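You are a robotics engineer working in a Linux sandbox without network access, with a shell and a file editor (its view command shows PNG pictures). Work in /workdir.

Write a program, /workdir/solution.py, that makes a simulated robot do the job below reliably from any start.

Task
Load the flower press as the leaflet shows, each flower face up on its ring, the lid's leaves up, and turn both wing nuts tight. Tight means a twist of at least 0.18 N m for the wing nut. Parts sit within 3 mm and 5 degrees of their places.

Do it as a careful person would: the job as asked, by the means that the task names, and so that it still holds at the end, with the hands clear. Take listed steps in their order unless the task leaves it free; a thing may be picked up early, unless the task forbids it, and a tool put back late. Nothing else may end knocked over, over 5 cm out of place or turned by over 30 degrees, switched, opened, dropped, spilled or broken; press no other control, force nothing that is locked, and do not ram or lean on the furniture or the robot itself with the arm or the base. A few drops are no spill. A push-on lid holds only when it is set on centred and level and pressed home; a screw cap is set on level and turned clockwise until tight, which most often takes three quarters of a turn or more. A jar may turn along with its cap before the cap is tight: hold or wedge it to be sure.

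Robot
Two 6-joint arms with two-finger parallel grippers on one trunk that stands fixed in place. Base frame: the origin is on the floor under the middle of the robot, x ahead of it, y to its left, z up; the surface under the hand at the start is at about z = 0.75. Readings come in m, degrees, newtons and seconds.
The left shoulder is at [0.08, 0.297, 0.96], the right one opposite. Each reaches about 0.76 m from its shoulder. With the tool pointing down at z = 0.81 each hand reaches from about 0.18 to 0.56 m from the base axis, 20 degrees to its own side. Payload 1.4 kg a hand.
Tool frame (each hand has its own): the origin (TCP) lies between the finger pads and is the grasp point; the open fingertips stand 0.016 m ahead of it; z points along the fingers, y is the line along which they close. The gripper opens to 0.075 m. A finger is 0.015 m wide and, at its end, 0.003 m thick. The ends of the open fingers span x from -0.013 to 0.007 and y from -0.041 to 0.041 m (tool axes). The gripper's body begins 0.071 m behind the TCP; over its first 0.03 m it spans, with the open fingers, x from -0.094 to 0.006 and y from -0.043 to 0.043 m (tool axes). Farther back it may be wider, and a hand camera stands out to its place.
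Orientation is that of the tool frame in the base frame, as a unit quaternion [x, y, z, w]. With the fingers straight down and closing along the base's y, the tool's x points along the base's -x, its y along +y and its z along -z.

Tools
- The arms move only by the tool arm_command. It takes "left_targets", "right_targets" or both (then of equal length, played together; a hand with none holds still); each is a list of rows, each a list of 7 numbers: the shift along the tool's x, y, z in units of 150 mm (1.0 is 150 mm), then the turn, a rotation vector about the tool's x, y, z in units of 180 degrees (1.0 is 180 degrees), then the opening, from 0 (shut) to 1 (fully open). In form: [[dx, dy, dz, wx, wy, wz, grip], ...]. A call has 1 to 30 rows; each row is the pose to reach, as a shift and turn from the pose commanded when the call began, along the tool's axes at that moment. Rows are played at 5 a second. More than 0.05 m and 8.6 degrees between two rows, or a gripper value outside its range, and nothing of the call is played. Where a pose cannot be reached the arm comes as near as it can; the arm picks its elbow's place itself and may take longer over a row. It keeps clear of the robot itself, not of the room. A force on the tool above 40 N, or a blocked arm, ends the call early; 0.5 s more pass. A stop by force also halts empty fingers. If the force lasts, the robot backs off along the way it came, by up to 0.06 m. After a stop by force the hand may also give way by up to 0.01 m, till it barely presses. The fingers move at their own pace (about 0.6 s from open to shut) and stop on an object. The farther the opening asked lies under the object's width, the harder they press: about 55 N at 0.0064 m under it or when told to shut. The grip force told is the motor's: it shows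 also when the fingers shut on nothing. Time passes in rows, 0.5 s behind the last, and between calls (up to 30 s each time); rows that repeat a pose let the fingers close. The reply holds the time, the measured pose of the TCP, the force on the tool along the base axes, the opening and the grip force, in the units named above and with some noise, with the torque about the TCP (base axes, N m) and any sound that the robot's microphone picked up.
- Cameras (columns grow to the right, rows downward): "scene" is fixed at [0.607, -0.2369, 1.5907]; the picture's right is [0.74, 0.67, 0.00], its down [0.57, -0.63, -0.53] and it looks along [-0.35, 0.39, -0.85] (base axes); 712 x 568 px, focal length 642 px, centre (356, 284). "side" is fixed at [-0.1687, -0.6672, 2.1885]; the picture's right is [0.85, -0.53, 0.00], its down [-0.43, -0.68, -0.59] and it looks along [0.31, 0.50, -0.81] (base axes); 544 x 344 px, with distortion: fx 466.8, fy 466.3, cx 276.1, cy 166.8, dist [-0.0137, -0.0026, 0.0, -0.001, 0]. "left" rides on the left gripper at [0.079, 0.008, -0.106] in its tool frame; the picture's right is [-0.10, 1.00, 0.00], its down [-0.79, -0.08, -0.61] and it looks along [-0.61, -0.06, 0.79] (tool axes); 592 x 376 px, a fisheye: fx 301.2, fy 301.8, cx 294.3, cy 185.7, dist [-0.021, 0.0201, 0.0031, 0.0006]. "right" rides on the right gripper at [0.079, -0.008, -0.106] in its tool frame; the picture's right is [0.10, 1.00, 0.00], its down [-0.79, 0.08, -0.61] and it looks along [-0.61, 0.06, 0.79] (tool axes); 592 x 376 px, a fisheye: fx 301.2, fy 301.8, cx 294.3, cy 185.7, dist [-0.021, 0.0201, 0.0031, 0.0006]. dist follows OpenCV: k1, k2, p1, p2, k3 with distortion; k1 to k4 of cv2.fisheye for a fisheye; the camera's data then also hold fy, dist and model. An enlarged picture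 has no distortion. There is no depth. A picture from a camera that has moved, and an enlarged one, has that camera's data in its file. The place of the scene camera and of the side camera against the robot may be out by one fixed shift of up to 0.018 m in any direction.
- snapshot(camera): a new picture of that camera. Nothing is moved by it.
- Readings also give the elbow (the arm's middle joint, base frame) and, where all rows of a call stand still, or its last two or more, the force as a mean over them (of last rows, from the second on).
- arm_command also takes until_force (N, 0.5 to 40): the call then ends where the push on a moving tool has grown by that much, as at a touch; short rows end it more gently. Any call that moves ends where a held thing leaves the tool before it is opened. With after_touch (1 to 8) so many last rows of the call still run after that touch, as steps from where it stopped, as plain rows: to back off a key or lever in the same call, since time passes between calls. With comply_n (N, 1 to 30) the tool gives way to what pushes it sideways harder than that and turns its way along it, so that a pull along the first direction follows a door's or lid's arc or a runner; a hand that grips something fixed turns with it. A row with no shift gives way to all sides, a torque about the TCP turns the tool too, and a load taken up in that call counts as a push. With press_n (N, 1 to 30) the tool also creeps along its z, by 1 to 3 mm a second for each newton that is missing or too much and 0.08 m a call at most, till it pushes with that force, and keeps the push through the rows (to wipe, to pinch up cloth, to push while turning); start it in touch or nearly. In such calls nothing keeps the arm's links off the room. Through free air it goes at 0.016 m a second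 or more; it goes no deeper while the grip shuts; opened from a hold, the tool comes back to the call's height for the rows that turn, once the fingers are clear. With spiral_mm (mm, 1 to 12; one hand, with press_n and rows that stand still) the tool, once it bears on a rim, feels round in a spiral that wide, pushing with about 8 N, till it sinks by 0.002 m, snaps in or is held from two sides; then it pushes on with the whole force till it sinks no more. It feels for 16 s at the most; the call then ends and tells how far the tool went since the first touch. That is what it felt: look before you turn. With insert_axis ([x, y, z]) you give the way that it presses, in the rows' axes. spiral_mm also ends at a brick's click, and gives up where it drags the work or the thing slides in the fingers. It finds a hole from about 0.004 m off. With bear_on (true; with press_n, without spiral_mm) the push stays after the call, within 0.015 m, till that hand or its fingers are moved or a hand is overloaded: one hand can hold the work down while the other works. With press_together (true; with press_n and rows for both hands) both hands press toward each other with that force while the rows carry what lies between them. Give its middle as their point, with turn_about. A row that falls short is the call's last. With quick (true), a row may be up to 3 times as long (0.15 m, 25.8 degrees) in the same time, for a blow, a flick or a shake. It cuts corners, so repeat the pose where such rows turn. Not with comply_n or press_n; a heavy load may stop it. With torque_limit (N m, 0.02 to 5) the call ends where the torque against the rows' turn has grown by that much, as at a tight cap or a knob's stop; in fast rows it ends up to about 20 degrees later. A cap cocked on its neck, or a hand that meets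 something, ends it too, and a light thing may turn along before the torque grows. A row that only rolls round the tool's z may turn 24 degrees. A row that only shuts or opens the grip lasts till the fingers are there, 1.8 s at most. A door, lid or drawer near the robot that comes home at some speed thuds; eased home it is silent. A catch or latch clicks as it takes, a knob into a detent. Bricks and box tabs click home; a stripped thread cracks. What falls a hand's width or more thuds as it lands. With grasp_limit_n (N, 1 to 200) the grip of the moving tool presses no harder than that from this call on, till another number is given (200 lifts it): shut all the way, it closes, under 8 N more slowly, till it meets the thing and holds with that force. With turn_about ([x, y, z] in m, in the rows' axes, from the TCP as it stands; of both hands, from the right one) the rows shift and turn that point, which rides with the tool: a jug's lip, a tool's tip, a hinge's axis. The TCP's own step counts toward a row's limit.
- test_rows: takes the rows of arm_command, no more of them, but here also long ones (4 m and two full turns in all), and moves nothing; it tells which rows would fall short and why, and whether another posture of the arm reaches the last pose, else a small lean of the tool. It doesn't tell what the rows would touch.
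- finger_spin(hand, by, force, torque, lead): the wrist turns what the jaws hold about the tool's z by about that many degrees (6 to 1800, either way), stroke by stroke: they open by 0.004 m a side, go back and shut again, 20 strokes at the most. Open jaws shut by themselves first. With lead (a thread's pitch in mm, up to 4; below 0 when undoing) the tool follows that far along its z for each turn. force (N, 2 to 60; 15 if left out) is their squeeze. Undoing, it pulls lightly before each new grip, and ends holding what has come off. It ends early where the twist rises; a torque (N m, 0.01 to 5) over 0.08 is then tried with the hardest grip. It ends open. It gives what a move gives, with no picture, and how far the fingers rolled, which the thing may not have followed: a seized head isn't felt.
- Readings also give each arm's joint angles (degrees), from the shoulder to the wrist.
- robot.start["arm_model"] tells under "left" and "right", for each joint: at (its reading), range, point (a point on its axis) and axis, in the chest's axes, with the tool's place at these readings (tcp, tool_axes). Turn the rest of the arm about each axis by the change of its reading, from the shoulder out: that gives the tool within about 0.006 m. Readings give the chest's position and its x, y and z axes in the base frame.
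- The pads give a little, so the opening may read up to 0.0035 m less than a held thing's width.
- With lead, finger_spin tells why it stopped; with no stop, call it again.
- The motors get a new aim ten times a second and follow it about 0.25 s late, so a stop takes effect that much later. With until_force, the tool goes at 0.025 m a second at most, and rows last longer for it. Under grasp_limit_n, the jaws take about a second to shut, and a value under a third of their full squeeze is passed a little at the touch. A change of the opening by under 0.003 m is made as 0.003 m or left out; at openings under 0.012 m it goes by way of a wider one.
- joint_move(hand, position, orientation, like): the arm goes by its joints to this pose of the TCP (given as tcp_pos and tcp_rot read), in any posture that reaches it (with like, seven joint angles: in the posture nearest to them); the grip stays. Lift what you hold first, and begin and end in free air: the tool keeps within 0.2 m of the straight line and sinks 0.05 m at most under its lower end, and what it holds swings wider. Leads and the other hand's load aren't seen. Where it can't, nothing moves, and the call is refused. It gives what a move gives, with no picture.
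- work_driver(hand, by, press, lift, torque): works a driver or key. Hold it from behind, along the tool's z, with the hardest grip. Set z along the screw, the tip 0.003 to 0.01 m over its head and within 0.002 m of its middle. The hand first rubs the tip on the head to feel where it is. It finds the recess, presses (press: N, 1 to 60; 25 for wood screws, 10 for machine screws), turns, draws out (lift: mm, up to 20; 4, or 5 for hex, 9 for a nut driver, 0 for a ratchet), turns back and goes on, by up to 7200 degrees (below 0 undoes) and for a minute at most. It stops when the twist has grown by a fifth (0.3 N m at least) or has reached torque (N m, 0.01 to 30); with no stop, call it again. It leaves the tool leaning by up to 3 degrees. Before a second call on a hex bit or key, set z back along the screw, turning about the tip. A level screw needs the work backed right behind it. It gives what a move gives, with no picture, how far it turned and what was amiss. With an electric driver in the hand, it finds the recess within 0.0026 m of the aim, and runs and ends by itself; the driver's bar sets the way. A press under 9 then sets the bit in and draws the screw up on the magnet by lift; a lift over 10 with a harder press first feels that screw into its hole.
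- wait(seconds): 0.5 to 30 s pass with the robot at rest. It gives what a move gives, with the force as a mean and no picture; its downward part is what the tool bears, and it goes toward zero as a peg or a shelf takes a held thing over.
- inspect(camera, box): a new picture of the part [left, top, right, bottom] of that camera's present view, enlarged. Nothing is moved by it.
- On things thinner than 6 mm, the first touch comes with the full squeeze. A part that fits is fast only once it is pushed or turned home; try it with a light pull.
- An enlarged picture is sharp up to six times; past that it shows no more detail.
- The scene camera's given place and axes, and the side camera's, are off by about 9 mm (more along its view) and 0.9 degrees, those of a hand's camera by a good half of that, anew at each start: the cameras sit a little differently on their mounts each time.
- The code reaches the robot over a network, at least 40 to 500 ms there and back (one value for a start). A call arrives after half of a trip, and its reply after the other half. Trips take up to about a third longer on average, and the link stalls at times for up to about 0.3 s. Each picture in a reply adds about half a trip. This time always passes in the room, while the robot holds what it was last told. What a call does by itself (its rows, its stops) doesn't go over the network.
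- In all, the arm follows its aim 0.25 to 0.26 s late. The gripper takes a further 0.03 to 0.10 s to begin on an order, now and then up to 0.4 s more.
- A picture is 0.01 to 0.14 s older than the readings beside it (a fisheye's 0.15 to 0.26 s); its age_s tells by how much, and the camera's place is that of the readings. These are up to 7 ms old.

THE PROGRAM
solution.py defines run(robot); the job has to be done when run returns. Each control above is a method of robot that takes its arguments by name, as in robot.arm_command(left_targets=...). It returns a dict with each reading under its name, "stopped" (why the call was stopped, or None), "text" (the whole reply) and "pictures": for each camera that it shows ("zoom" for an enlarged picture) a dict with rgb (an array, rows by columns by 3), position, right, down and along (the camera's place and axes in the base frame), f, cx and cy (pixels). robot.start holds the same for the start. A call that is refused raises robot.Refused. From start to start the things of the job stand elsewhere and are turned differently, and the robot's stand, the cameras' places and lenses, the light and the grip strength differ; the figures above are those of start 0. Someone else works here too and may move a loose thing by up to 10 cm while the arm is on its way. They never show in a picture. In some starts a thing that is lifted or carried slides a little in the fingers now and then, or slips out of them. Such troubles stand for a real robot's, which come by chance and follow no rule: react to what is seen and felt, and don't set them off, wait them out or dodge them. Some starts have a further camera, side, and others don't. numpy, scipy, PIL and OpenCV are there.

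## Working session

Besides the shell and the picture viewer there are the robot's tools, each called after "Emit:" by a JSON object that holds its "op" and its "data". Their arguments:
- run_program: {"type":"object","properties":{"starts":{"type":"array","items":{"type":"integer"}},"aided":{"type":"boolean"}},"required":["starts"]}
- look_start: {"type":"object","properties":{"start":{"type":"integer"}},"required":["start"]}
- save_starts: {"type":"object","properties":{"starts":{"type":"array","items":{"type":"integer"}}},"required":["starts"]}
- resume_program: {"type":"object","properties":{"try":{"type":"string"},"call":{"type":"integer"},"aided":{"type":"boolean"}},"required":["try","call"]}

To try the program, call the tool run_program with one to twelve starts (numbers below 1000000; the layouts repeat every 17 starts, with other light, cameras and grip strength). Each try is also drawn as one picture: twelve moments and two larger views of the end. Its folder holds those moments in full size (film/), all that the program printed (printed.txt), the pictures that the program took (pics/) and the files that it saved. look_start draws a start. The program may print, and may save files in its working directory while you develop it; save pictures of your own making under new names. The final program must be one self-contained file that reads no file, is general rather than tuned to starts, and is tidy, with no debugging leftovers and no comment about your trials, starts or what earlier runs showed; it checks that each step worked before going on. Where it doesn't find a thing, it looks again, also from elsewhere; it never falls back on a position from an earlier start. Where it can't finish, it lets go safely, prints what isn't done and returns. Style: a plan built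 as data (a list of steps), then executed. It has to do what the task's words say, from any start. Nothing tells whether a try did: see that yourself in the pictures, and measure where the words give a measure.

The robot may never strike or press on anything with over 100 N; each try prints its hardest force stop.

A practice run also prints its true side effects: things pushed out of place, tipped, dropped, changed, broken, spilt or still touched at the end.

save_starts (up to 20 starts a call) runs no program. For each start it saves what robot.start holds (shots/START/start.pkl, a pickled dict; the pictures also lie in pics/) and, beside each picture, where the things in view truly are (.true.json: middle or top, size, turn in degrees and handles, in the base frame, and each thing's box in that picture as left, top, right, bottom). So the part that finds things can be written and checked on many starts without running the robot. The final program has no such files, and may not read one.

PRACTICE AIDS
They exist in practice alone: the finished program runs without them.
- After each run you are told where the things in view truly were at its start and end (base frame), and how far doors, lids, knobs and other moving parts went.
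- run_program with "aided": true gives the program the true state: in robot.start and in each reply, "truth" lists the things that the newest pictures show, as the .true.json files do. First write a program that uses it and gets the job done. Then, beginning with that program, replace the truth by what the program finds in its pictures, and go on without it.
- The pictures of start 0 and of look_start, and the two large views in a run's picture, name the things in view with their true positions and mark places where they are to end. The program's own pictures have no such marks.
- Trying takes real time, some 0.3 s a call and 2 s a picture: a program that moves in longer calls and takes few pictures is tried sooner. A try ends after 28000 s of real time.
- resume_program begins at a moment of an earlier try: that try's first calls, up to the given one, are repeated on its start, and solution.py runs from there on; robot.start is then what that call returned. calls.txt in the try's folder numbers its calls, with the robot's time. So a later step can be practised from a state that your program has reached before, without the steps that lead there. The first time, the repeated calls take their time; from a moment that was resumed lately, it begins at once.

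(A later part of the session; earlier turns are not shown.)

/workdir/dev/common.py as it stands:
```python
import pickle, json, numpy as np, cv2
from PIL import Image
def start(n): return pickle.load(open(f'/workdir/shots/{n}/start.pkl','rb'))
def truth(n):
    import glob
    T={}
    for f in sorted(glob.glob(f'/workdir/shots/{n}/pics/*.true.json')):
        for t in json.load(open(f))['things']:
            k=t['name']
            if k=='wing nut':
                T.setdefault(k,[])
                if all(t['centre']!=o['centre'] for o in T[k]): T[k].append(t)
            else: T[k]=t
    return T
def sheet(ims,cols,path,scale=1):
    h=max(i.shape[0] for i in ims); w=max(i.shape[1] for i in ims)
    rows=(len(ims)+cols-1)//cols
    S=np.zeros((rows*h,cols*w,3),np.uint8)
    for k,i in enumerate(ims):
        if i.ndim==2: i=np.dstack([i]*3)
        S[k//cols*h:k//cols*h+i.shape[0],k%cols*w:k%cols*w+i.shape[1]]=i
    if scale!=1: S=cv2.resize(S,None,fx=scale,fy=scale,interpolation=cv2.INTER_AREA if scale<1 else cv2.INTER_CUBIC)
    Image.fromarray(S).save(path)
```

```bash
cd /workdir; cat dev/hook.py dev/full.py dev/p41.py dev/p99.py mk.sh rep.sh dev/troubles.sh
```

```text
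"""development logging: keeps every picture with the state of the Room at that moment"""
import press,pickle,sys,io,os
from press import *
np.set_printoptions(suppress=True,linewidth=200,precision=2)
LIMIT=[time.time()+95*60]; ITEMS=[]; ROOM=[None]; K=np.repeat([1000,1],3); TRACE=open('trace.txt','w'); BLOB=open('blob.bin','wb')
def trace(*a): print(*a,file=TRACE,flush=True)
class Count:
    def __init__(s,r): s.r=r; s.n=0; s.start=r.start; s.Refused=r.Refused; s.clock=0; s.last=None; s.truth=r.start.get('truth')
    def __getattr__(s,k):
        f=getattr(s.r,k)
        def call(**kw):
            if time.time()>LIMIT[0]: raise TimeoutError('wall time')
            s.n+=1; r=f(**kw); s.clock=r.get('clock',s.clock); s.last=r
            if r.get('truth'): s.truth=r['truth']
            if r.get('stopped'): trace('   call',s.n,'STOP',r['stopped'])
            if 'out of reach' in r['text']: trace('   call',s.n,'SHORT',r['text'][:600])
            for l in r['text'].split('\n'):
                if 'sound' in l or 'hear' in l: trace('   call',s.n,l)
            return r
        return call
class P(pickle.Pickler):
    def persistent_id(s,o): return 'robot' if isinstance(o,Count) else None
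def freeze(W):
    b=io.BytesIO(); P(b).dump(W); return b.getvalue()
def thaw(data,robot):
    u=pickle.Unpickler(io.BytesIO(data)); u.persistent_load=lambda i: robot; return u.load()
_pic=Arm.picture
def picture(s,*a,**k):
    r0=s.reading; p=_pic(s,*a,**k); r=s.robot.last; W=ROOM[0]; p.index=len(ITEMS); tag=sys._getframe(1).f_code.co_name
    z=dict(r['pictures']['zoom']); data=cv2.imencode('.png',z['rgb'],[cv2.IMWRITE_PNG_COMPRESSION,1])[1].tobytes(); z['rgb']=(BLOB.tell(),len(data)); BLOB.write(data); BLOB.flush()
    ITEMS.append(dict(side=s.side,pic=z,tag=tag,state=freeze(W),truth=r.get('truth'),call=s.robot.n))
    trace('pic',p.index,'call',s.robot.n,'t',s.robot.clock,s.side,tag,sys._getframe(2).f_code.co_name)
    return p
Arm.picture=picture
_fit=Fit.__init__
def fit(s,picture,model,guess,*a,**k):
    _fit(s,picture,model,guess,*a,**k)
    if not isinstance(getattr(model,'__self__',None),Nut): pass
    if 0: trace('   fit',getattr(getattr(model,'__self__',None),'name','?'),'match %.2f marked %.2f seen %.2f'%(s.match,s.marked,s.seen),untwist(inv(guess)@s.pose)*K)
Fit.__init__=fit
_up=Belief.update
def update(s,*a,**k):
    r=_up(s,*a,**k); trace('   surprise %.1f'%s.surprise,'' if r else 'REJECTED'); return r
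Belief.update=update
_init=Room.__init__
def init(s,robot): ROOM[0]=s; _init(s,robot)
Room.__init__=init
_settle=Arm.settle; _slide=Arm.slide
def settle(s,T,*a,**k):
    s.log=[]; r=_settle(s,T,*a,**k)
    trace('   settle',a[:1],[np.round(gap(p,T)[:3]*1000,1).tolist() for p in s.log],gap(s.pose,T)[3:],'F',s.force); s.log=[]; return r
def slide(s,*a,**k):
    r=_slide(s,*a,**k); s.__dict__.setdefault('log',[]).append(s.pose); return r
Arm.settle=settle; Arm.slide=slide
MARKS={}
def mark(name):
    W=ROOM[0]; MARKS[name]=(W.robot.n,freeze(W)); print('MARK',name,'call',W.robot.n,'t',W.robot.clock); trace('MARK',name,'call',W.robot.n)
def restore(run,name,robot):
    n,data=pickle.load(open(f'/workdir/runs/{run}/marks.pkl','rb'))[name]; robot.n=n; W=ROOM[0]=thaw(data,robot)
    for a in W.arms: a.__dict__.setdefault('shyness',0); a.__dict__.setdefault('stirred',False); a.__dict__.setdefault('astride',W.base if a.__dict__.get('steadying') else None)
    W.base.__dict__.setdefault('filled',set()); return W
def save(robot=None):
    pickle.dump(dict(items=ITEMS),open('log.pkl','wb')); pickle.dump(MARKS,open('marks.pkl','wb'))
def fmt(T): return '%s yaw %.1f lean %.1f'%(np.round(T[:3,3]*1000,1),yaw_of(T),lean_of(T))
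def tr(name): return [(x['centre'],x['yaw'],x.get('tilt')) for x in (ROOM[0].robot.truth or []) if name in x['name']]

_rfit=Room.fit; _mn=Room.match_nut
def rfit(s,arm,picture,thing,*a,**k):
    f=_rfit(s,arm,picture,thing,*a,**k); trace('   fit',thing.name,'match %.2f marked %.2f seen %.2f'%(f.match,f.marked,f.seen),untwist(inv(inv(arm.camera)@thing.pose)@f.pose)*K); return f
def mn(s,picture,nut,groups,reach):
    f,sc=_mn(s,picture,nut,groups,reach); g=groups[0][0]; trace('   nut score %.2f match %.2f seen %.2f'%(sc,f.match,f.seen),untwist(inv(g[len(g)//2])@f.pose)*K if len(groups)==1 else ''); picture.nutfit=f.pose
    if hasattr(picture,'index'): ITEMS[picture.index]['nutfit']=f.pose
    return f,sc
Room.fit=rfit; Room.match_nut=mn
_sl=Room.see_load
def sl(s,arm,*a,**k):
    h=arm.hold; _sl(s,arm,*a,**k); trace('   load',arm.held.name,'w %.1f'%(arm.width*1000),untwist(inv(h)@arm.hold)*K)
Room.see_load=sl
def attempt(W,f,*a):
    for i in range(3):
        try: return f(W,*a)
        except Setback as e:
            print('SETBACK',e,'call',W.robot.n); trace('SETBACK',e)
            for arm in W.arms:
                if arm.held: W.set_down(arm)
    raise RuntimeError
"""runs the plan with a mark after every step; UNTIL = first step not to run; FROM = (run, mark) to resume"""
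from hook import *
import press,builtins,traceback
REPORT=open('report.txt','w')
def say(*a): builtins.print(*a,file=REPORT,flush=True); trace(*a)
T0=time.time()
press.print=lambda *a: say('t %.0f c %d'%(ROOM[0].robot.clock,ROOM[0].robot.n),*a,'[%.0f min]'%((time.time()-T0)/60))
_see=press.see_on_stud
def see(W,a):
    g=_see(W,a); say('      off %.0f'%g,fmt(inv(W.base.pose)@a.nut.pose),[(x[0][2],x[1]) for x in tr('nut') if x[0][2]>.8],[(x[0][2],x[2]) for x in tr('lid')]); return g
press.see_on_stud=see
_wind=press.wind
def wind(a,*k,**o):
    w=a.width; r=_wind(a,*k,**o); say('      t %.0f wind %s %.0f w %.1f %.1f f %.0f'%(a.robot.clock,a.side[0],k[2],w*1000,a.width*1000,a.robot.last[a.side+'_gripper_force']),a.torque,a.force,(a.robot.last['stopped'] or '')[:70]); return r
press.wind=wind
_ring=press.see_on_ring
def ring(W,a,f):
    seat=_ring(W,a,f); m=apply(inv(seat),f.pose[:3,3])[:2]*1000; w=tr('white blot'); t=tr(f.name.split()[0]); b=tr('press base'); true=''
    if w and t and b: true=(apply(inv(pose(rz(b[0][1]),w[0][0])),t[0][0])[:2]*1000-[RING*1000*(W.flowers.index(f)-1),0]).round(1)
    say('      ring',f.name[:4],a.side[0],'seen',m.round(1),'true',true,'seat vs base',(apply(inv(seat_of(W,f)),seat[:3,3])*1000).round(1),'tips %.1f'%((apply(a.pose,fingertips(a.width))[:,2].min()-seat[2,3])*1000+4),'view',(unit(apply(inv(seat),a.camera[:3,3]))[:2]).round(2)); return seat
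press.see_on_ring=ring
def flowers(W):
    b=tr('press base')
    if not b: return
    B=pose(rz(b[0][1]),b[0][0]); out=[]
    for n in ('pink','yellow','purple','white blot'):
        out+=['%s %s t%s'%(n,(apply(inv(B),x[0])*1000).round(1),x[2]) for x in tr(n)]
    say('      TRUE',*out,'| yaw',b[0][1],round(yaw_of(W.base.pose)))
def go(robot,until=99,source=None):
    robot=Count(robot); i=0
    if source: W=restore(source[0],source[1],robot); i=source[1]
    else: W=Room(robot)
    plan=make_plan(W); t0=time.process_time()
    try:
        while i<min(until,len(plan)):
            if not carry_out(W,*plan[i]): say('GAVE UP',plan[i][0]); break
            if plan[i][1] is check_flowers: flowers(W)
            if plan[i][1] is stand_nut: say('      nuts',[fmt(n.pose) if n.known else None for n in W.nuts],tr('nut'))
            i+=1; MARKS[i]=(robot.n,freeze(W)); save(); trace('MARK',i,'call',robot.n)
        print('steps',i,'cpu %.0f'%(time.process_time()-t0))
    except BaseException: say(traceback.format_exc()); raise
    finally: save()
from full import go
def run(robot): go(robot,8)
from full import go
def run(robot): go(robot)
#!/bin/bash
printf "import sys\nsys.path.insert(0,'/workdir/dev')\nfrom $1 import run\n" > /workdir/solution.py
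#!/bin/bash
for d in /workdir/runs/$1_start*; do echo "== $(basename $d) $(grep -c Done: $d/report.txt) steps, $(grep -a '^t ' $d/report.txt | tail -1 | cut -d' ' -f1-4)"; grep -a -v 'Done:\|      off\|wind \|      nuts' $d/report.txt | cut -c1-${2:-200}; done
#!/bin/bash
# the trace from the last picture before each trouble
for d in /workdir/runs/$1_start*; do awk -v n=$(basename $d) '/^pic /{buf=$1" "$2" "$3" "$4" "$7" "$8" "$9} !/^pic /&&!/MARK|Done|settle|wind|  off /{buf=buf"\n      "$0} /Trouble/{print "== "n" "buf; buf=""}' $d/trace.txt | cut -c1-${2:-170}; done
```

```bash
cd /workdir && ./rep.sh 035 190
```

```text
== 035_start68 8 steps, t 300 c 174
      ring pink r seen [2.  0.2] true [1.5 0.4] seat vs base [-0.7 -0.4  0.1] tips 4.0 view [0.45 0.34]
      ring pink r seen [-0.4  4.2] true [-1.   3.7] seat vs base [-0.4 -4.3  0. ] tips 0.7 view [0.45 0.35]
t 173 c 89 Trouble (lay the pink flower on its ring): the pink flower is not seen on its ring. [6 min]
      ring pink l seen [0.3 0.7] true [0.4 1.1] seat vs base [-0.2  0.4 -0.2] tips 1.7 view [ 0.09 -0.51]
      ring pink l seen [-0.4 -0.2] true [-0.8  0.3] seat vs base [ 0.3 -0.9  0.3] tips 0.7 view [ 0.09 -0.51]
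      ring yell l seen [ 4.4 -0.5] true [4.1 0.1] seat vs base [-3.4 -1.1 -0.9] tips 0.4 view [ 0.11 -0.5 ]
      ring yell l seen [ 0.7 -0.4] true [1.2 0.8] seat vs base [-5.1 -1.7 -0.2] tips 0.5 view [ 0.09 -0.5 ]
      ring purp r seen [1.  1.5] true [0.2 1.8] seat vs base [-1.  -1.  -0.5] tips 0.7 view [0.46 0.34]
      ring purp r seen [0.8 0.4] true [0.  0.8] seat vs base [-2.  -1.6 -0.2] tips 0.5 view [0.46 0.34]
      ring purp r seen [-1.2 -1.3] true [-1.6 -1.9] seat vs base [-1.  -0.9 -0.2] tips 1.2 view [0.45 0.33]
      ring purp r seen [-0.6  0.4] true [-1.1  0.1] seat vs base [-1.5 -1.2 -0.5] tips 1.8 view [0.45 0.34]
      ring pink r seen [0.1 0.8] true [0.4 1.1] seat vs base [-0.7 -1.   0.1] tips 69.3 view [0.24 0.21]
      ring yell r seen [0.8 0.2] true [1.2 0.8] seat vs base [-0.8 -1.   0.1] tips 69.4 view [0.01 0.22]
      ring purp r seen [-1.6  0.2] true [-1.1  0.1] seat vs base [-0.7 -1.  -0. ] tips 69.4 view [-0.22  0.22]
      TRUE pink [-44.9   0.3  -2. ] t0 yellow [ 0.  0. -2.] t0 purple [41.8 -0.7 -2. ] t0 white blot [-1.2 -0.8 -7. ] t0 | yaw 102.0 102
== 035_start69 5 steps, t 202 c 105
t 132 c 59 Trouble (lay the pink flower on its ring): the pink flower is not where it was. [4 min]
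      ring pink r seen [-5.2  0.7] true [93.1 -1.9] seat vs base [-1.2 -1.9 -1.7] tips 0.9 view [-0.49 -0.16]
      ring pink r seen [-0.8  0.5] true [89.1 -1.8] seat vs base [-0.1 -1.5 -2.1] tips 1.6 view [-0.47 -0.15]
      ring pink r seen [0.3 1.2] true [88.1 -1.8] seat vs base [ 0.1 -0.6 -2.3] tips 2.6 view [-0.46 -0.15]
      ring pink r seen [0.  2.2] true [88.1 -2.8] seat vs base [-1.1 -2.9 -2.8] tips 2.2 view [-0.46 -0.14]
      ring pink r seen [-0.2  0.4] true [88.1 -1.8] seat vs base [-1.3 -2.1 -2.6] tips 1.7 view [-0.46 -0.15]
t 202 c 105 Trouble (lay the yellow flower on its ring): the yellow flower is not where it was. [6 min]
Traceback (most recent call last):
  File "/workdir/dev/full.py", line 36, in go
    if not carry_out(W,*plan[i]): say('GAVE UP',plan[i][0]); break
           ~~~~~~~~~^^^^^^^^^^^^
  File "/workdir/dev/press.py", line 2084, in carry_out
    step(room, *arguments)
    ~~~~^^^^^^^^^^^^^^^^^^
  File "/workdir/dev/press.py", line 1639, in lay_flower
    flip = pose(rz(0 if flower.pose[:3, 0] @ base.pose[:3, 0] > 0 else 180))
                                             ^^^^^^^^^
  File "/workdir/dev/press.py", line 800, in pose
    return nudged(self.origin, self.belief.x[self.slot])
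  File "/workdir/dev/press.py", line 104, in nudged
    return pose(rot(v[..., 3:]) @ T[..., :3, :3], T[..., :3, 3] + v[..., :3])
                                  ~^^^^^^^^^^^^^
TypeError: 'NoneType' object is not subscriptable

== 035_start70 5 steps, t 331 c 161
t 117 c 49 Trouble (put on the white pad, rings up): the base is not where it was. [4 min]
t 176 c 80 Trouble (lay the pink flower on its ring): the pink flower is not where it was. [5 min]
t 189 c 86 Trouble (lay the pink flower on its ring): the pink flower is not where it was. [6 min]
t 202 c 92 Trouble (lay the pink flower on its ring): the pink flower is not where it was. [6 min]
t 223 c 102 Trouble (lay the pink flower on its ring): the fingers have missed the pink flower. [7 min]
      ring pink r seen [-5.2 -1.7] true [-6.2 -1.7] seat vs base [ 1.5  0.2 -0.6] tips 1.2 view [0.52 0.17]
      ring pink r seen [0.  1.1] true [-0.2  0.4] seat vs base [ 1.4 -0.1 -0.7] tips 1.1 view [0.55 0.18]
      ring pink r seen [0.1 0.3] true [-0.5 -0.5] seat vs base [ 1.8 -0.2 -0.7] tips 0.9 view [0.55 0.18]
t 270 c 131 Trouble (lay the yellow flower on its ring): the yellow flower is not where it was. [8 min]
t 282 c 137 Trouble (lay the yellow flower on its ring): the yellow flower is not where it was. [8 min]
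t 294 c 143 Trouble (lay the yellow flower on its ring): the yellow flower is not where it was. [9 min]
t 307 c 149 Trouble (lay the yellow flower on its ring): the yellow flower is not where it was. [9 min]
t 319 c 155 Trouble (lay the yellow flower on its ring): the yellow flower is not where it was. [9 min]
t 331 c 161 Trouble (lay the yellow flower on its ring): the yellow flower is not where it was. [9 min]
GAVE UP lay the yellow flower on its ring
== 035_start71 8 steps, t 268 c 157
      ring pink r seen [ 0.5 -1.7] true [ 0.1 -0.8] seat vs base [-0.1 -0.1 -0.3] tips 0.7 view [ 0.28 -0.49]
      ring pink r seen [-2.  -0.9] true [-1.9  0.2] seat vs base [ 0.9  0.6 -0.1] tips 1.6 view [ 0.27 -0.48]
      ring pink r seen [-0.8 -0.4] true [-0.9  0.2] seat vs base [ 1.9  1.3 -0.1] tips 1.7 view [ 0.28 -0.48]
      ring pink r seen [ 0.5 -0.8] true [0.1 0.2] seat vs base [ 1.7  0.7 -0. ] tips 4.0 view [ 0.29 -0.46]
      ring yell r seen [-1.   0.1] true [-1. -0.] seat vs base [ 0.9 -0.1 -0.3] tips 1.1 view [-0.48 -0.29]
      ring yell r seen [-0.  -0.8] true [ 0. -1.] seat vs base [ 1.7  0.9 -0.6] tips 0.8 view [-0.49 -0.28]
      ring purp r seen [-1.1 -2.7] true [-0.  -3.2] seat vs base [ 1.3  2.1 -0.6] tips 0.8 view [-0.48 -0.3 ]
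      ring purp r seen [-1.5 -0. ] true [-1.1 -0.2] seat vs base [ 2.2  1.5 -0. ] tips 0.8 view [-0.48 -0.28]
      ring purp r seen [ 1.9 -2. ] true [ 1.9 -1.2] seat vs base [ 0.3  2.2 -0.5] tips 1.2 view [-0.46 -0.29]
      ring purp r seen [-0.  -1.2] true [ 0.9 -0.2] seat vs base [ 0.6  2.9 -0.3] tips 1.2 view [-0.47 -0.29]
      ring purp r seen [-1.  -0.8] true [-1.1 -1. ] seat vs base [ 1.3  3.6 -0.2] tips 1.2 view [-0.48 -0.28]
      ring purp r seen [-0.8 -0.7] true [-1.1 -1. ] seat vs base [ 1.5  4.  -0.4] tips 1.2 view [-0.47 -0.27]
      ring pink r seen [ 0.6 -0.4] true [ 0.1 -1. ] seat vs base [ 0.6 -0.3  0.2] tips 54.1 view [0.23 0.01]
      ring yell r seen [ 0.4 -0.4] true [ 0. -1.] seat vs base [0.6 0.4 0.4] tips 53.8 view [0.   0.01]
      ring purp r seen [-0.4 -0.3] true [-1.1 -1. ] seat vs base [0.6 1.1 0.5] tips 53.8 view [-0.23  0.01]
      TRUE pink [-43.  -1.  -2.] t0 yellow [ 1. -1. -2.] t0 purple [44. -1. -2.] t0 white blot [ 1.  0. -7.] t0 | yaw -90.0 -91
== 035_start72 8 steps, t 551 c 263
      ring pink r seen [3.2 4. ] true [3.1 4. ] seat vs base [-2.6 -1.3 -0.7] tips 0.5 view [0.45 0.32]
      ring pink r seen [-0.9  4. ] true [-1.8  3.8] seat vs base [-2.6 -4.7 -0.3] tips 0.4 view [0.43 0.31]
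      ring pink r seen [-1.1  3.1] true [-1.8  2.6] seat vs base [-2.  -8.  -0.5] tips 0.4 view [0.43 0.31]
t 260 c 108 Trouble (lay the pink flower on its ring): the pink flower is not seen on its ring. [7 min]
      ring pink l seen [ 0.9 -1.2] true [ 0.9 -1. ] seat vs base [ 0.   0.7 -0.5] tips 2.9 view [-0.34  0.46]
      ring pink l seen [ 0.8 -1.1] true [ 1.9 -2.8] seat vs base [-0.8  1.7 -0.6] tips 0.5 view [-0.34  0.47]
      ring pink l seen [ 0.7 -0.4] true [ 1.9 -1.8] seat vs base [-1.5  2.  -0.2] tips 0.5 view [-0.35  0.48]
      ring yell r seen [-0.8 -1.2] true [-0.1 -1. ] seat vs base [ 0.8  1.1 -1.2] tips 3.6 view [-0.44 -0.31]
      ring yell r seen [0.7 0.7] true [1.1 1.9] seat vs base [ 0.1  0.5 -0.9] tips 1.7 view [-0.44 -0.3 ]
      ring yell r seen [ 0.1 -0. ] true [1.1 0.9] seat vs base [ 0.3  0.2 -1.1] tips 1.4 view [-0.45 -0.31]
      ring purp r seen [-0.7 -0.7] true [-1.   0.7] seat vs base [ 0.4  0.6 -1.3] tips 3.2 view [-0.44 -0.31]
      ring purp r seen [-0.4 -2.3] true [ 0.9 -2.1] seat vs base [ 1.2  2.4 -1.2] tips 0.5 view [-0.45 -0.32]
      ring purp r seen [ 0.  -1.2] true [ 0.9 -1.9] seat vs base [ 2.   3.5 -1.3] tips 0.5 view [-0.45 -0.31]
      ring purp r seen [ 0.6 -2.8] true [ 0.9 -2.7] seat vs base [ 0.4  6.3 -1.3] tips 0.5 view [-0.44 -0.31]
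t 445 c 208 Trouble (lay the purple flower on its ring): the purple flower is not seen on its ring. [12 min]
      ring purp l seen [ 0.6 -0.3] true [ 0.1 -0.6] seat vs base [-0.7  1.5  0. ] tips 3.1 view [-0.2   0.54]
      ring pink r seen [ 1.4 -1.2] true [ 0.7 -1.5] seat vs base [ 0.1  0.6 -0.9] tips 61.0 view [ 0.2  -0.21]
      ring yell r seen [ 1. -0.] true [ 1.  -0.1] seat vs base [ 0.1  0.6 -1.1] tips 61.1 view [-0.03 -0.21]
      ring purp r seen [ 0.4 -1.2] true [ 0.1 -0.6] seat vs base [ 0.1  0.7 -1. ] tips 61.0 view [-0.25 -0.2 ]
t 490 c 231 Trouble (check all three flowers): a flower has strayed from its ring. [13 min]
      ring pink l seen [-0.3  1.2] true [-0.2 -0.4] seat vs base [ 0.3  0.1 -0.5] tips 3.1 view [-0.28  0.5 ]
      ring pink l seen [-0.7  0.8] true [-0.2 -0.4] seat vs base [ 0.8 -0.8 -0.3] tips 0.4 view [-0.29  0.5 ]
      ring pink l seen [0.  0.4] true [-0.2 -0.4] seat vs base [ 0.2 -0.4 -0.1] tips 0.6 view [-0.29  0.49]
      ring pink r seen [ 0.6 -0.4] true [-0.2 -0.4] seat vs base [ 0.1  0.  -0.9] tips 59.9 view [ 0.2 -0.2]
      ring yell r seen [1.1 0.1] true [ 1.  -0.1] seat vs base [ 0.1  0.1 -0.9] tips 59.9 view [-0.03 -0.21]
      ring purp r seen [ 0.7 -1.2] true [ 0.1 -0.6] seat vs base [ 0.1  0.1 -0.9] tips 60.0 view [-0.26 -0.2 ]
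      TRUE pink [-44.3  -0.4  -2. ] t0 yellow [ 1.  -0.1 -2. ] t0 purple [44.2 -0.6 -2. ] t0 white blot [-0.  0. -7.] t0 | yaw -84.0 -83
== 035_start73 8 steps, t 370 c 203
      ring pink r seen [1.1 2. ] true [1.1 1.2] seat vs base [-0.3 -1.4 -0.3] tips 1.4 view [0.34 0.25]
      ring pink r seen [-1.3  4. ] true [-1.9  3. ] seat vs base [ 0.8 -4.8 -0.3] tips 1.1 view [0.33 0.25]
      ring pink r seen [-1.2  3.5] true [-0.8  3.6] seat vs base [ 2.1 -7.3 -0.2] tips 1.0 view [0.34 0.24]
t 199 c 97 Trouble (lay the pink flower on its ring): the pink flower is not seen on its ring. [6 min]
      ring pink l seen [0.4 0.1] true [ 0.1 -0.5] seat vs base [-0.8 -0.7 -0.2] tips 0.6 view [-0.31  0.44]
      ring yell r seen [ 0.8 -0.3] true [0. 1.] seat vs base [-0.7 -0.1 -0.5] tips 0.8 view [ 0.31 -0.49]
      ring yell r seen [-0.8 -1. ] true [-1.  0.] seat vs base [-0.7  0.  -0.3] tips 0.9 view [ 0.31 -0.49]
      ring yell r seen [-0.8 -1. ] true [-1. -1.] seat vs base [ 0.7  0.8 -0.3] tips 1.0 view [ 0.3  -0.49]
      ring yell r seen [ 0.4 -0.7] true [0. 0.] seat vs base [1.3 1.9 0. ] tips 0.9 view [ 0.31 -0.49]
      ring purp r seen [-2.7 -3.6] true [-2.2 -3.2] seat vs base [ 1.6  3.3 -1.6] tips 0.9 view [-0.47 -0.33]
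      ring purp r seen [-3.6 -2. ] true [-2.1 -1.2] seat vs base [ 4.   5.4 -1.3] tips 1.0 view [-0.48 -0.31]
t 332 c 180 Trouble (lay the purple flower on its ring): the purple flower is not seen on its ring. [10 min]
      ring purp l seen [-0.6  0.2] true [-1. -0.] seat vs base [ 0.6 -1.  -0.1] tips 2.9 view [-0.19  0.48]
      ring pink r seen [ 1.2 -0.7] true [ 0.9 -1. ] seat vs base [-0.5  0.1  0.7] tips 45.3 view [0.4 0. ]
      ring yell r seen [ 0.1 -0. ] true [-1.   0.1] seat vs base [-0.5  0.   0.6] tips 45.4 view [0.19 0.  ]
      ring purp r seen [-0.4 -0.4] true [-1. -0.] seat vs base [-0.5 -0.   0.1] tips 45.8 view [-0.05  0.  ]
      TRUE pink [-42.2  -1.1  -2. ] t0 yellow [ 0.  0. -2.] t0 purple [44.1 -0.1 -2. ] t0 white blot [ 1.  -0.1 -7. ] t0 | yaw -86.0 -85
== 035_start74 8 steps, t 271 c 152
      ring pink r seen [1.1 0.5] true [0.1 0. ] seat vs base [-0.   0.5 -0.2] tips -0.1 view [0.55 0.17]
      ring pink r seen [1.1 0.1] true [0.1 0. ] seat vs base [-1.3 -0.1 -0.2] tips 3.1 view [0.54 0.17]
      ring pink r seen [ 0.7 -0.4] true [0.1 0. ] seat vs base [-1.5 -0.1 -0.1] tips -0.1 view [0.55 0.16]
      ring yell r seen [0.4 0.7] true [-1.  1.] seat vs base [ 0.1  0.8 -0.2] tips -0.0 view [0.55 0.18]
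      ring yell r seen [0.  1.2] true [-1.  1.] seat vs base [-0.7  0.3 -0.2] tips 1.1 view [0.54 0.18]
      ring yell r seen [0.  0.8] true [-1.  1.] seat vs base [-0.3 -1.4 -0. ] tips -0.1 view [0.54 0.19]
      ring purp r seen [2.1 1.6] true [0.9 1. ] seat vs base [ 0.  -1.3 -0.2] tips 0.8 view [0.49 0.32]
      ring purp r seen [0.7 0.8] true [-0.1  1. ] seat vs base [-0.4 -1.3  0.1] tips 2.8 view [0.48 0.31]
      ring purp r seen [0.  0.8] true [-1.1  1. ] seat vs base [-1.  -2.2 -0.4] tips 2.2 view [0.47 0.31]
      ring pink r seen [-0.1  0.1] true [0.1 0. ] seat vs base [-0.6 -1.6  0.4] tips 63.3 view [0.06 0.23]
      ring yell r seen [-0.9  0.8] true [-1.  1.] seat vs base [-0.6 -1.8  0.3] tips 63.4 view [-0.18  0.22]
      ring purp r seen [-1.2  0.7] true [-1.1  1. ] seat vs base [-0.6 -2.  -0. ] tips 63.7 view [-0.39  0.21]
      TRUE pink [-43.  -1.  -2.] t0 yellow [ 0.  0. -2.] t0 purple [44.  0. -2.] t0 white blot [ 1. -1. -7.] t0 | yaw 90.0 90
== 035_start79 8 steps, t 485 c 216
      ring pink r seen [ 1.2 -1.5] true [ 1.1 -2. ] seat vs base [0.9 1.3 0.5] tips 0.3 view [ 0.5  -0.15]
      ring pink r seen [ 1.  -0.4] true [ 1.1 -1. ] seat vs base [0.4 1.  0.7] tips 0.3 view [ 0.5  -0.14]
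      ring pink r seen [-0.1 -0.4] true [ 0.1 -1. ] seat vs base [0.6 1.3 0.8] tips 1.6 view [ 0.49 -0.14]
      ring yell r seen [-0.8 -1.2] true [ 0. -1.] seat vs base [ 0.7  0.6 -0. ] tips 0.1 view [-0.46 -0.27]
      ring yell r seen [0.1 1.2] true [0. 1.] seat vs base [ 0.4 -0.1  0.2] tips 0.2 view [-0.45 -0.25]
      ring yell r seen [0.  0.2] true [0. 0.] seat vs base [-0.  -0.7  0.2] tips 4.0 view [-0.45 -0.24]
      ring purp r seen [-1.6 -1.2] true [-0.1 -1. ] seat vs base [ 1.2  1.1 -0.3] tips 0.4 view [-0.46 -0.27]
      ring purp r seen [-0.5 -2.4] true [-0.1 -2. ] seat vs base [ 1.   2.6 -0.1] tips 0.5 view [-0.44 -0.26]
      ring purp r seen [ 1.2 -3.5] true [ 1.9 -2.8] seat vs base [ 1.   4.5 -0. ] tips 0.4 view [-0.45 -0.25]
t 355 c 151 Trouble (lay the purple flower on its ring): the purple flower is not seen on its ring. [11 min]
      ring purp l seen [0.4 1.6] true [-0.   1.5] seat vs base [-0.3 -1.5  0.1] tips 3.7 view [-0.17  0.49]
      ring purp l seen [-1.1  0.8] true [-1.1  0.5] seat vs base [ 0.2 -1.1 -0.2] tips 2.2 view [-0.19  0.49]
      ring purp l seen [0.  1.2] true [-0.   1.5] seat vs base [ 0.3 -1.8 -0.3] tips 0.8 view [-0.18  0.49]
      ring purp l seen [-0.7 -0.4] true [-1.1 -0.5] seat vs base [ 1.3 -0.9 -0.1] tips 0.8 view [-0.19  0.48]
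      ring pink r seen [-0.4 -1.7] true [-1.  -2.4] seat vs base [0.2 0.4 0.1] tips 69.3 view [ 0.21 -0.21]
      ring yell r seen [ 0.2 -0.4] true [0. 0.] seat vs base [0.3 0.4 0.5] tips 68.9 view [-0.02 -0.22]
      ring purp r seen [-0.7 -1.1] true [-1.1 -0.5] seat vs base [0.3 0.4 0.6] tips 68.8 view [-0.25 -0.21]
t 441 c 195 Trouble (check all three flowers): a flower has strayed from its ring. [13 min]
      ring pink l seen [0.5 0.4] true [ 1.  -0.7] seat vs base [-0.3 -1.8 -0.8] tips 1.8 view [-0.29  0.43]
      ring pink r seen [ 1.1 -0.4] true [ 1.  -0.7] seat vs base [-0.6 -0.6 -0.1] tips 70.8 view [ 0.22 -0.21]
      ring yell r seen [ 0.4 -0.1] true [0. 0.] seat vs base [-0.5 -0.6  0.3] tips 70.5 view [-0.01 -0.22]
      ring purp r seen [-0.5 -0.8] true [-1.1 -1.3] seat vs base [-0.5 -0.6  0.4] tips 70.4 view [-0.24 -0.21]
      TRUE pink [-43.1  -0.7  -2. ] t0 yellow [ 0.  0. -2.] t0 purple [43.  -1.3 -2. ] t0 white blot [ 0.  0. -7.] t0 | yaw -87.0 -87
```

```bash
cd /workdir && ls runs/035_start70 runs/035_start70/film; cat dev/u.py; cat dev/t29.py dev/t36.py dev/t34.py
```

```text
runs/035_start70:
blob.bin
calls.txt
film
film.png
log.pkl
marks.pkl
pics
printed.txt
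report.txt
solution.py
trace.txt

runs/035_start70/film:
00_0s.png
01_22s.png
02_47s.png
03_81s.png
04_97s.png
05_117s.png
06_140s.png
07_166s.png
08_201s.png
09_252s.png
10_298s.png
11_332s.png
import glob,pickle,common
from press import *
from common import sheet
np.set_printoptions(suppress=True,linewidth=200,precision=2)
def load(run): return pickle.load(open(glob.glob(f'/workdir/runs/{run}*/log.pkl')[0],'rb'))
def draw(pic,X,model,im=None,s=1,col=(255,0,0)):
    if im is None: im=cv2.resize(pic.rgb,None,fx=s,fy=s,interpolation=cv2.INTER_CUBIC)
    E=model(inv(X)[:3,3]); Q=apply(X,E[:,:3]); uv=(pic.pixel(Q[Q[:,2]>.01])+.5)*s-.5
    for u in uv:
        if np.abs(u).max()<5000: cv2.circle(im,tuple(np.round(u*16).astype(int).tolist()),14,col,-1,cv2.LINE_AA,4)
    return im
def fmt(T): return '%s yaw %.1f lean %.1f'%(np.round(T[:3,3]*1000,1),yaw_of(T),lean_of(T))
class Replay:
    class Refused(Exception): pass
    def __init__(s,log): s.start=log['start']
    def inspect(s,camera,box): return dict(pictures=dict(zoom=s.next))
def replay(run):
    log=load(run); r=Replay(log); W=Room(r)
    def pics():
        for it in log['items']:
            a=W.left if it['side']=='left' else W.right; r.next=it['pic']; a.width=it['width']; p=a.picture()
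            if a.mount is a.told_mount: p.fm=a.find_mount(p)
            yield a,p
    return W,pics()
SURVEY=['009_start%d'%n for n in (1,2,7,8,11,12,13,15)]
def load(run): return dict(pickle.load(open(f'/workdir/runs/{run}/log.pkl','rb')),run=run)
def true_things(n):
    """poses (top centre) in the board's frame"""
    T=common.truth(n%17); g=np.array(T['green blotting pad']['centre']); p=np.array(T['purple aster']['centre'])
    d=g-p; yaw=np.degrees(np.arctan2(d[1],d[0])-np.arctan2(.505,-.015)); B=pose(rz(yaw),[*(g-rz(yaw)@[.005,.235,0])[:2],.759]); out={}
    for k,z in (('press base',.775),('white blotting pad',.780),('green blotting pad',.780),('press lid',.787),('pink cosmos',.783),('yellow daisy',.783),('purple aster',.783)):
        out[k]=inv(B)@pose(rz(T[k]['yaw']),[*T[k]['centre'][:2],z])
    for i,t in enumerate(T['wing nut']):
        R=rz(t['yaw'])@rx(t['tilt']); out['nut%d'%i]=inv(B)@pose(R,np.array(t['centre'])-R@[0,0,.0098])
    return out
import io
def at(L,i):
    """Room, arm, picture as they were at picture i of a log"""
    it=L['items'][i]; u=pickle.Unpickler(io.BytesIO(it['state'])); u.persistent_load=lambda i: None; W=u.load()
    a=W.left if it['side']=='left' else W.right; z=dict(it['pic'])
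    if isinstance(z['rgb'],tuple):
        f=open('/workdir/runs/%s/blob.bin'%L['run'],'rb'); f.seek(z['rgb'][0]); z['rgb']=np.frombuffer(f.read(z['rgb'][1]),np.uint8)
    z['rgb']=z['rgb'] if z['rgb'].ndim==3 else cv2.imdecode(z['rgb'],1); p=Picture(z); p.hide_fingers(a.mount,a.width); return W,a,p
def save(im,s=1): sheet([im],1,'/workdir/v/a.png',s)
"""pictures with the believed base drawn in (red) and its fit (green)"""
from u import *
import hook,sys
ims=[]; cache={}
for s in sys.argv[1:]:
    run,i=s.split(':'); i=int(i); run=run.replace('_','_start')
    if run not in cache: cache={run:load(run)}
    L=cache[run]; W,a,p=at(L,i); it=L['items'][i]; im=p.rgb.copy()
    if W.base.known:
        if a.held: a.hide_load(p)
        im=draw(p,inv(a.camera)@W.base.pose,W.base.edges)
        f=W.fit(a,p,W.base); im=draw(p,f.pose,W.base.edges,im,col=(0,255,0)); print(s,it['tag'],'match %.2f marked %.2f seen %.2f'%(f.match,f.marked,f.seen),untwist(inv(inv(a.camera)@W.base.pose)@f.pose)*hook.K)
        im[p.hidden>0]=im[p.hidden>0]*.7
    ims.append(cv2.resize(im,(592,round(592*im.shape[0]/im.shape[1]))))
sheet(ims,3 if len(ims)>4 else 2,'/workdir/v/a.png',0.75 if len(ims)>4 else 1)
"""true offsets (world x) of the parts against the base over time"""
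from u import *
import hook,sys
for s in sys.argv[1:]:
    L=load(s.replace('_','_start')); M=pickle.load(open('/workdir/runs/%s/marks.pkl'%L['run'],'rb')); print(L['run'],{k:v[0] for k,v in M.items()}); last=None
    for i,it in enumerate(L['items']):
        if it['call']>=M[8][0] and it['truth']:
            T={x['name']:x for x in it['truth']}; out=[]
            if 'press base' not in T: continue
            b=np.array(T['press base']['centre']); fl=sorted([T[n] for n in ('pink cosmos','yellow daisy','purple aster') if n in T],key=lambda x:-x['centre'][1])
            u=pickle.Unpickler(io.BytesIO(it['state'])); u.persistent_load=lambda i: None; W=u.load()
            out=['base %3.0f %3.0f %4.0f'%(b[0]*1e3,b[1]*1e3,T['press base']['yaw'])]
            for n,x in [(n[:1],T.get(n)) for n in ('white blotting pad','green blotting pad','press lid')]+[('F',x) for x in fl]:
                out.append('%s %2.0f %3.0f %3.0f t%s'%(n,*(np.array(x['centre'])-b)*1000,x.get('tilt')) if x and norm(np.subtract(x['centre'],b))<.1 else ' '*15)
            st=''.join((a.side[0].upper() if a.astride is W.base else '-') for a in W.arms)
            if out!=last: print('%3d %s %-8s %s'%(it['call'],it['side'][0],it['tag'][:8],st),*out,sep='|')
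            last=out
"""mean true offsets of the flowers and pads against the base, by phase"""
from u import *
import hook,sys,glob,os
for d in sorted(glob.glob('/workdir/runs/%s_start*'%sys.argv[1])):
    L=load(os.path.basename(d)); M=pickle.load(open(d+'/marks.pkl','rb')); print(L['run'])
    if 16 not in M: continue
    for name,a,b in (('checked',M[8][0],M[8][0]+4),('green',M[9][0],M[9][0]+4),('lid',M[10][0],M[12][0]),('nut1',M[13][0]-40,M[13][0]),('nut2',M[14][0]-40,M[14][0]),('end',M[15][0]-30,M[15][0])):
        acc={}
        for it in L['items']:
            if a<=it['call']<=b and it['truth']:
                T={x['name']:x for x in it['truth']}
                if 'press base' in T:
                    B=pose(rz(T['press base']['yaw']),T['press base']['centre'])
                    for n,x in (('pink cosmos',-RING),('yellow daisy',0),('purple aster',RING),('white blotting pad',0),('green blotting pad',0),('press lid',0)):
                        if n in T and norm(apply(inv(B),T[n]['centre']))<.06: acc.setdefault(n[:4],[]).append([*((apply(inv(B),T[n]['centre'])-[x,0,0])*1000)[:2],wrap(T[n]['yaw']-T['press base']['yaw'],180)])
        print('   %-8s'%name,*['%s %s'%(k,' '.join('%4.1f'%x for x in np.mean(v,0))) for k,v in acc.items()],sep=' | ')
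```

```bash
cd /workdir && grep -a -v settle runs/035_start69/trace.txt | cut -c1-170 | sed -n 1,175p
```

```text
   surprise 0.0 
   surprise 0.0 
pic 0 call 3 t 4.6 left scan survey
   fit board match 1.00 marked 1.00 seen 0.32 [ 92.11 -79.82   0.23  -1.15   0.34   4.91]
   surprise 4.0 
   fit lid match 1.00 marked 1.00 seen 0.68 [15.53 -9.39  0.94  1.05  0.32 -4.47]
   surprise 1.8 
   fit green pad match 1.00 marked 1.00 seen 0.90 [-1.86 -0.71  0.54  0.45 -0.47  0.02]
   surprise 0.6 
   fit white pad match 0.98 marked 1.00 seen 1.00 [-2.05  0.29  1.61 -0.2   0.61  0.11]
   surprise 0.7 
   fit base match 0.45 marked 0.56 seen 0.72 [ 5.24  2.97 -0.27 -0.16  0.04  0.25]
pic 1 call 5 t 15.2 left scan survey
   fit board match 1.00 marked 1.00 seen 0.34 [-1.83 -8.92  2.84 -0.54  1.1   0.46]
   surprise 4.6 
   fit lid match 1.00 marked 1.00 seen 1.00 [ 0.06 -0.23  0.72  0.71  0.15  0.18]
   surprise 1.1 
   fit green pad match 0.99 marked 1.00 seen 1.00 [ 0.6   0.52  0.3   0.07 -0.04  0.15]
   surprise 2.0 
   fit white pad match 0.97 marked 1.00 seen 0.93 [ 0.94  0.32  0.59 -0.15  0.2   0.23]
   surprise 3.2 
   fit base match 0.52 marked 0.17 seen 0.69 [-14.94   0.65   1.52  -0.43  -0.01  -2.61]
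   fit base match 0.80 marked 0.94 seen 0.61 [-5.06 -2.21  1.56 -0.42  0.09  2.31]
   surprise 1.2 
pic 2 call 7 t 22.3 left scan survey
   fit board match 1.00 marked 1.00 seen 0.50 [-5.13  0.1  -2.09  0.06 -0.13 -0.15]
   surprise 3.5 
   fit lid match 0.98 marked 1.00 seen 0.25 [ 1.71 -0.95  0.85  0.28  0.22  0.1 ]
   fit green pad match 0.98 marked 1.00 seen 0.25 [ 1.42 -1.67  0.44 -0.04  0.07  0.44]
   fit white pad match 0.77 marked 1.00 seen 0.06 [ 1.47  3.12  0.25 -0.04  0.07  0.24]
   fit base match 0.94 marked 0.75 seen 1.00 [-2.5   1.04  1.05 -0.08 -0.54 -0.12]
   surprise 8.8 
   surprise 0.0 
   surprise 0.0 
pic 3 call 10 t 30.4 right scan survey
   fit board match 0.62 marked 1.00 seen 0.43 [-14.54 -14.3    4.04   0.08   0.38  -0.46]
   surprise 15.9 
   fit lid match 0.00 marked 0.00 seen 0.00 [0. 0. 0. 0. 0. 0.]
   fit green pad match 0.00 marked 0.00 seen 0.00 [0. 0. 0. 0. 0. 0.]
   fit white pad match 0.00 marked 0.00 seen 0.00 [0. 0. 0. 0. 0. 0.]
   fit base match 0.44 marked 1.00 seen 0.08 [ 2.78  3.9   0.13 -0.14 -0.12 -0.08]
   surprise 0.0 
pic 4 call 12 t 35.8 right scan survey
   fit board match 0.69 marked 1.00 seen 0.33 [12.11 -2.27 14.05  2.6   0.89 -1.93]
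   surprise 45.1 REJECTED
   fit lid match 0.00 marked 0.00 seen 0.00 [ 0.  0.  0.  0.  0. -0.]
   fit green pad match 0.00 marked 0.00 seen 0.00 [ 0.  0.  0.  0. -0.  0.]
   fit white pad match 0.00 marked 0.00 seen 0.00 [ 0.  0.  0.  0.  0. -0.]
   fit base match 0.84 marked 1.00 seen 0.22 [ 6.47  3.27  5.79  0.15 -0.33 -0.23]
pic 5 call 14 t 40.5 right scan survey
   fit board match 0.99 marked 1.00 seen 0.27 [-2.44  2.65  0.95  1.48  0.43 -0.32]
   surprise 8.5 
   fit lid match 0.76 marked 1.00 seen 0.29 [-1.85 -4.09 -2.94  0.1  -0.46 -0.79]
   fit green pad match 0.81 marked 1.00 seen 0.51 [-4.13 -0.69 -2.05  0.89 -0.06 -0.39]
   surprise 1.5 
   fit white pad match 0.90 marked 1.00 seen 0.29 [-4.67  0.77  0.55 -0.3  -0.2   0.58]
   fit base match 0.81 marked 0.67 seen 1.00 [1.32 2.92 0.96 0.52 0.9  0.02]
   surprise 14.0 
pic 6 call 16 t 43.9 right spot_nut follow_leads
   nut score 0.77 match 0.80 seen 1.00 
   surprise 72.0 
pic 7 call 19 t 54.6 left spot_nut follow_leads
   nut score 0.77 match 0.81 seen 0.96 
   surprise 0.2 
t 55 c 19 Done: find all the parts. [2 min]
MARK 1 call 19
pic 8 call 21 t 65.3 left confirm take
   fit base match 0.99 marked 1.00 seen 0.95 [-0.49 -0.1   0.56 -0.08 -0.37  0.16]
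   surprise 1.8 
pic 9 call 28 t 76.4 left see_load sl
   load base w 55.4 [ 1.1  -0.08  0.38 -0.67 -0.14  0.29]
pic 10 call 34 t 85.0 left confirm site_press
   fit base match 1.00 marked 1.00 seen 0.99 [-0.46 -0.1   0.25 -0.24 -0.49 -0.12]
   surprise 1.3 
t 85 c 34 Done: set the press within reach of both hands. [3 min]
MARK 2 call 34
pic 11 call 37 t 91.8 right find_front carry_out
   fit base match 0.54 marked 0.67 seen 1.00 [ 2.47 -3.02 -4.17 -0.21 -0.01  0.71]
t 92 c 37 Done: find the front of the press. [3 min]
MARK 3 call 37
pic 12 call 40 t 98.3 left confirm take
   fit white pad match 1.00 marked 1.00 seen 1.00 [ 0.11 -1.18 -0.7   0.27  0.19 -0.13]
   surprise 3.4 
pic 13 call 45 t 106.0 left see_load sl
   load white pad w 53.3 [-0.24  0.04  0.58 -0.34  0.24  0.17]
pic 14 call 47 t 109.6 left confirm thread_plate
   load white pad w 53.3 [0.03 0.11 0.14 0.28 0.22 0.03]
   fit base match 1.00 marked 1.00 seen 0.50 [ 0.41  1.85 -0.39  0.03 -0.34  0.01]
   surprise 6.0 
pic 15 call 52 t 119.3 left see_load sl
   load white pad w 53.3 [-0.21 -0.14 -2.19  0.7  -1.48 -0.13]
pic 16 call 56 t 124.8 left confirm thread_plate
   fit base match 0.98 marked 0.97 seen 1.00 [ 0.76  0.58  0.33  0.11 -0.15  0.1 ]
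   surprise 0.5 
t 125 c 56 Done: put on the white pad, rings up. [4 min]
MARK 4 call 56
pic 17 call 59 t 131.7 right confirm take
t 132 c 59 Trouble (lay the pink flower on its ring): the pink flower is not where it was. [4 min]
pic 18 call 63 t 137.5 right scan locate
   fit board match 0.67 marked 1.00 seen 0.22 [ 6.41  3.56  3.93  0.6  -0.15 -1.29]
   surprise 21.6 
   fit lid match 0.00 marked 0.00 seen 0.00 [ 0.  0.  0.  0.  0. -0.]
   fit green pad match 0.00 marked 0.00 seen 0.00 [ 0.  0.  0.  0.  0. -0.]
   fit base match 0.79 marked 1.00 seen 0.17 [ 2.99 -3.48 -0.47  0.41 -0.02  1.01]
   surprise 0.0 
pic 19 call 65 t 140.8 right confirm take
   surprise 0.0 
pic 20 call 71 t 152.6 right confirm lay_flower
   load pink flower w 29.6 [-0.2  0.2  0.   0.  -0.  -0. ]
   fit base match 0.35 marked 0.12 seen 0.48 [-0.72 -3.49  2.13  0.34 -0.11  0.31]
   fit base match 0.90 marked 0.74 seen 0.48 [-0.09 -8.99 -3.2  -0.3   0.07 -0.54]
   surprise 7.9 
pic 21 call 74 t 157.4 right see_on_ring ring
      ring pink r seen [-5.2  0.7] true [93.1 -1.9] seat vs base [-1.2 -1.9 -1.7] tips 0.9 view [-0.49 -0.16]
pic 22 call 81 t 166.8 right see_on_ring ring
      ring pink r seen [-0.8  0.5] true [89.1 -1.8] seat vs base [-0.1 -1.5 -2.1] tips 1.6 view [-0.47 -0.15]
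pic 23 call 86 t 173.1 right see_on_ring ring
      ring pink r seen [0.3 1.2] true [88.1 -1.8] seat vs base [ 0.1 -0.6 -2.3] tips 2.6 view [-0.46 -0.15]
pic 24 call 95 t 185.4 right see_on_ring ring
      ring pink r seen [0.  2.2] true [88.1 -2.8] seat vs base [-1.1 -2.9 -2.8] tips 2.2 view [-0.46 -0.14]
pic 25 call 102 t 194.8 right see_on_ring ring
      ring pink r seen [-0.2  0.4] true [88.1 -1.8] seat vs base [-1.3 -2.1 -2.6] tips 1.7 view [-0.46 -0.15]
t 197 c 103 Done: lay the pink flower on its ring. [6 min]
MARK 5 call 103
pic 26 call 105 t 201.7 right confirm take
t 202 c 105 Trouble (lay the yellow flower on its ring): the yellow flower is not where it was. [6 min]
pic 27 call 109 t 208.6 right scan locate
   fit board match 0.69 marked 1.00 seen 0.40 [-0.5  -3.43 -1.18 -0.25 -0.29  0.23]
   surprise 11.9 
   fit lid match 0.00 marked 0.00 seen 0.00 [ 0.  0.  0.  0. -0. -0.]
   fit green pad match 0.00 marked 0.00 seen 0.00 [ 0.  0.  0.  0. -0.  0.]
   fit base match 0.40 marked 0.12 seen 0.72 [-2.53  3.14  5.25  0.26 -0.37  0.36]
   fit base match 0.25 marked 0.09 seen 0.95 [-15.97   0.21   0.19   0.05   0.04   0.53]
   fit base match 0.12 marked 0.10 seen 0.94 [2.61 3.11 0.49 0.07 0.01 4.39]
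   fit base match 0.46 marked 0.24 seen 0.64 [17.34 -1.25  1.46  0.26 -0.19 -2.11]
   surprise 0.0 
Traceback (most recent call last):
  File "/workdir/dev/full.py", line 36, in go
    if not carry_out(W,*plan[i]): say('GAVE UP',plan[i][0]); break
           ~~~~~~~~~^^^^^^^^^^^^
  File "/workdir/dev/press.py", line 2084, in carry_out
    step(room, *arguments)
    ~~~~^^^^^^^^^^^^^^^^^^
  File "/workdir/dev/press.py", line 1639, in lay_flower
    flip = pose(rz(0 if flower.pose[:3, 0] @ base.pose[:3, 0] > 0 else 180))
                                             ^^^^^^^^^
  File "/workdir/dev/press.py", line 800, in pose
    return nudged(self.origin, self.belief.x[self.slot])
  File "/workdir/dev/press.py", line 104, in nudged
    return pose(rot(v[..., 3:]) @ T[..., :3, :3], T[..., :3, 3] + v[..., :3])
                                  ~^^^^^^^^^^^^^
TypeError: 'NoneType' object is not subscriptable
```

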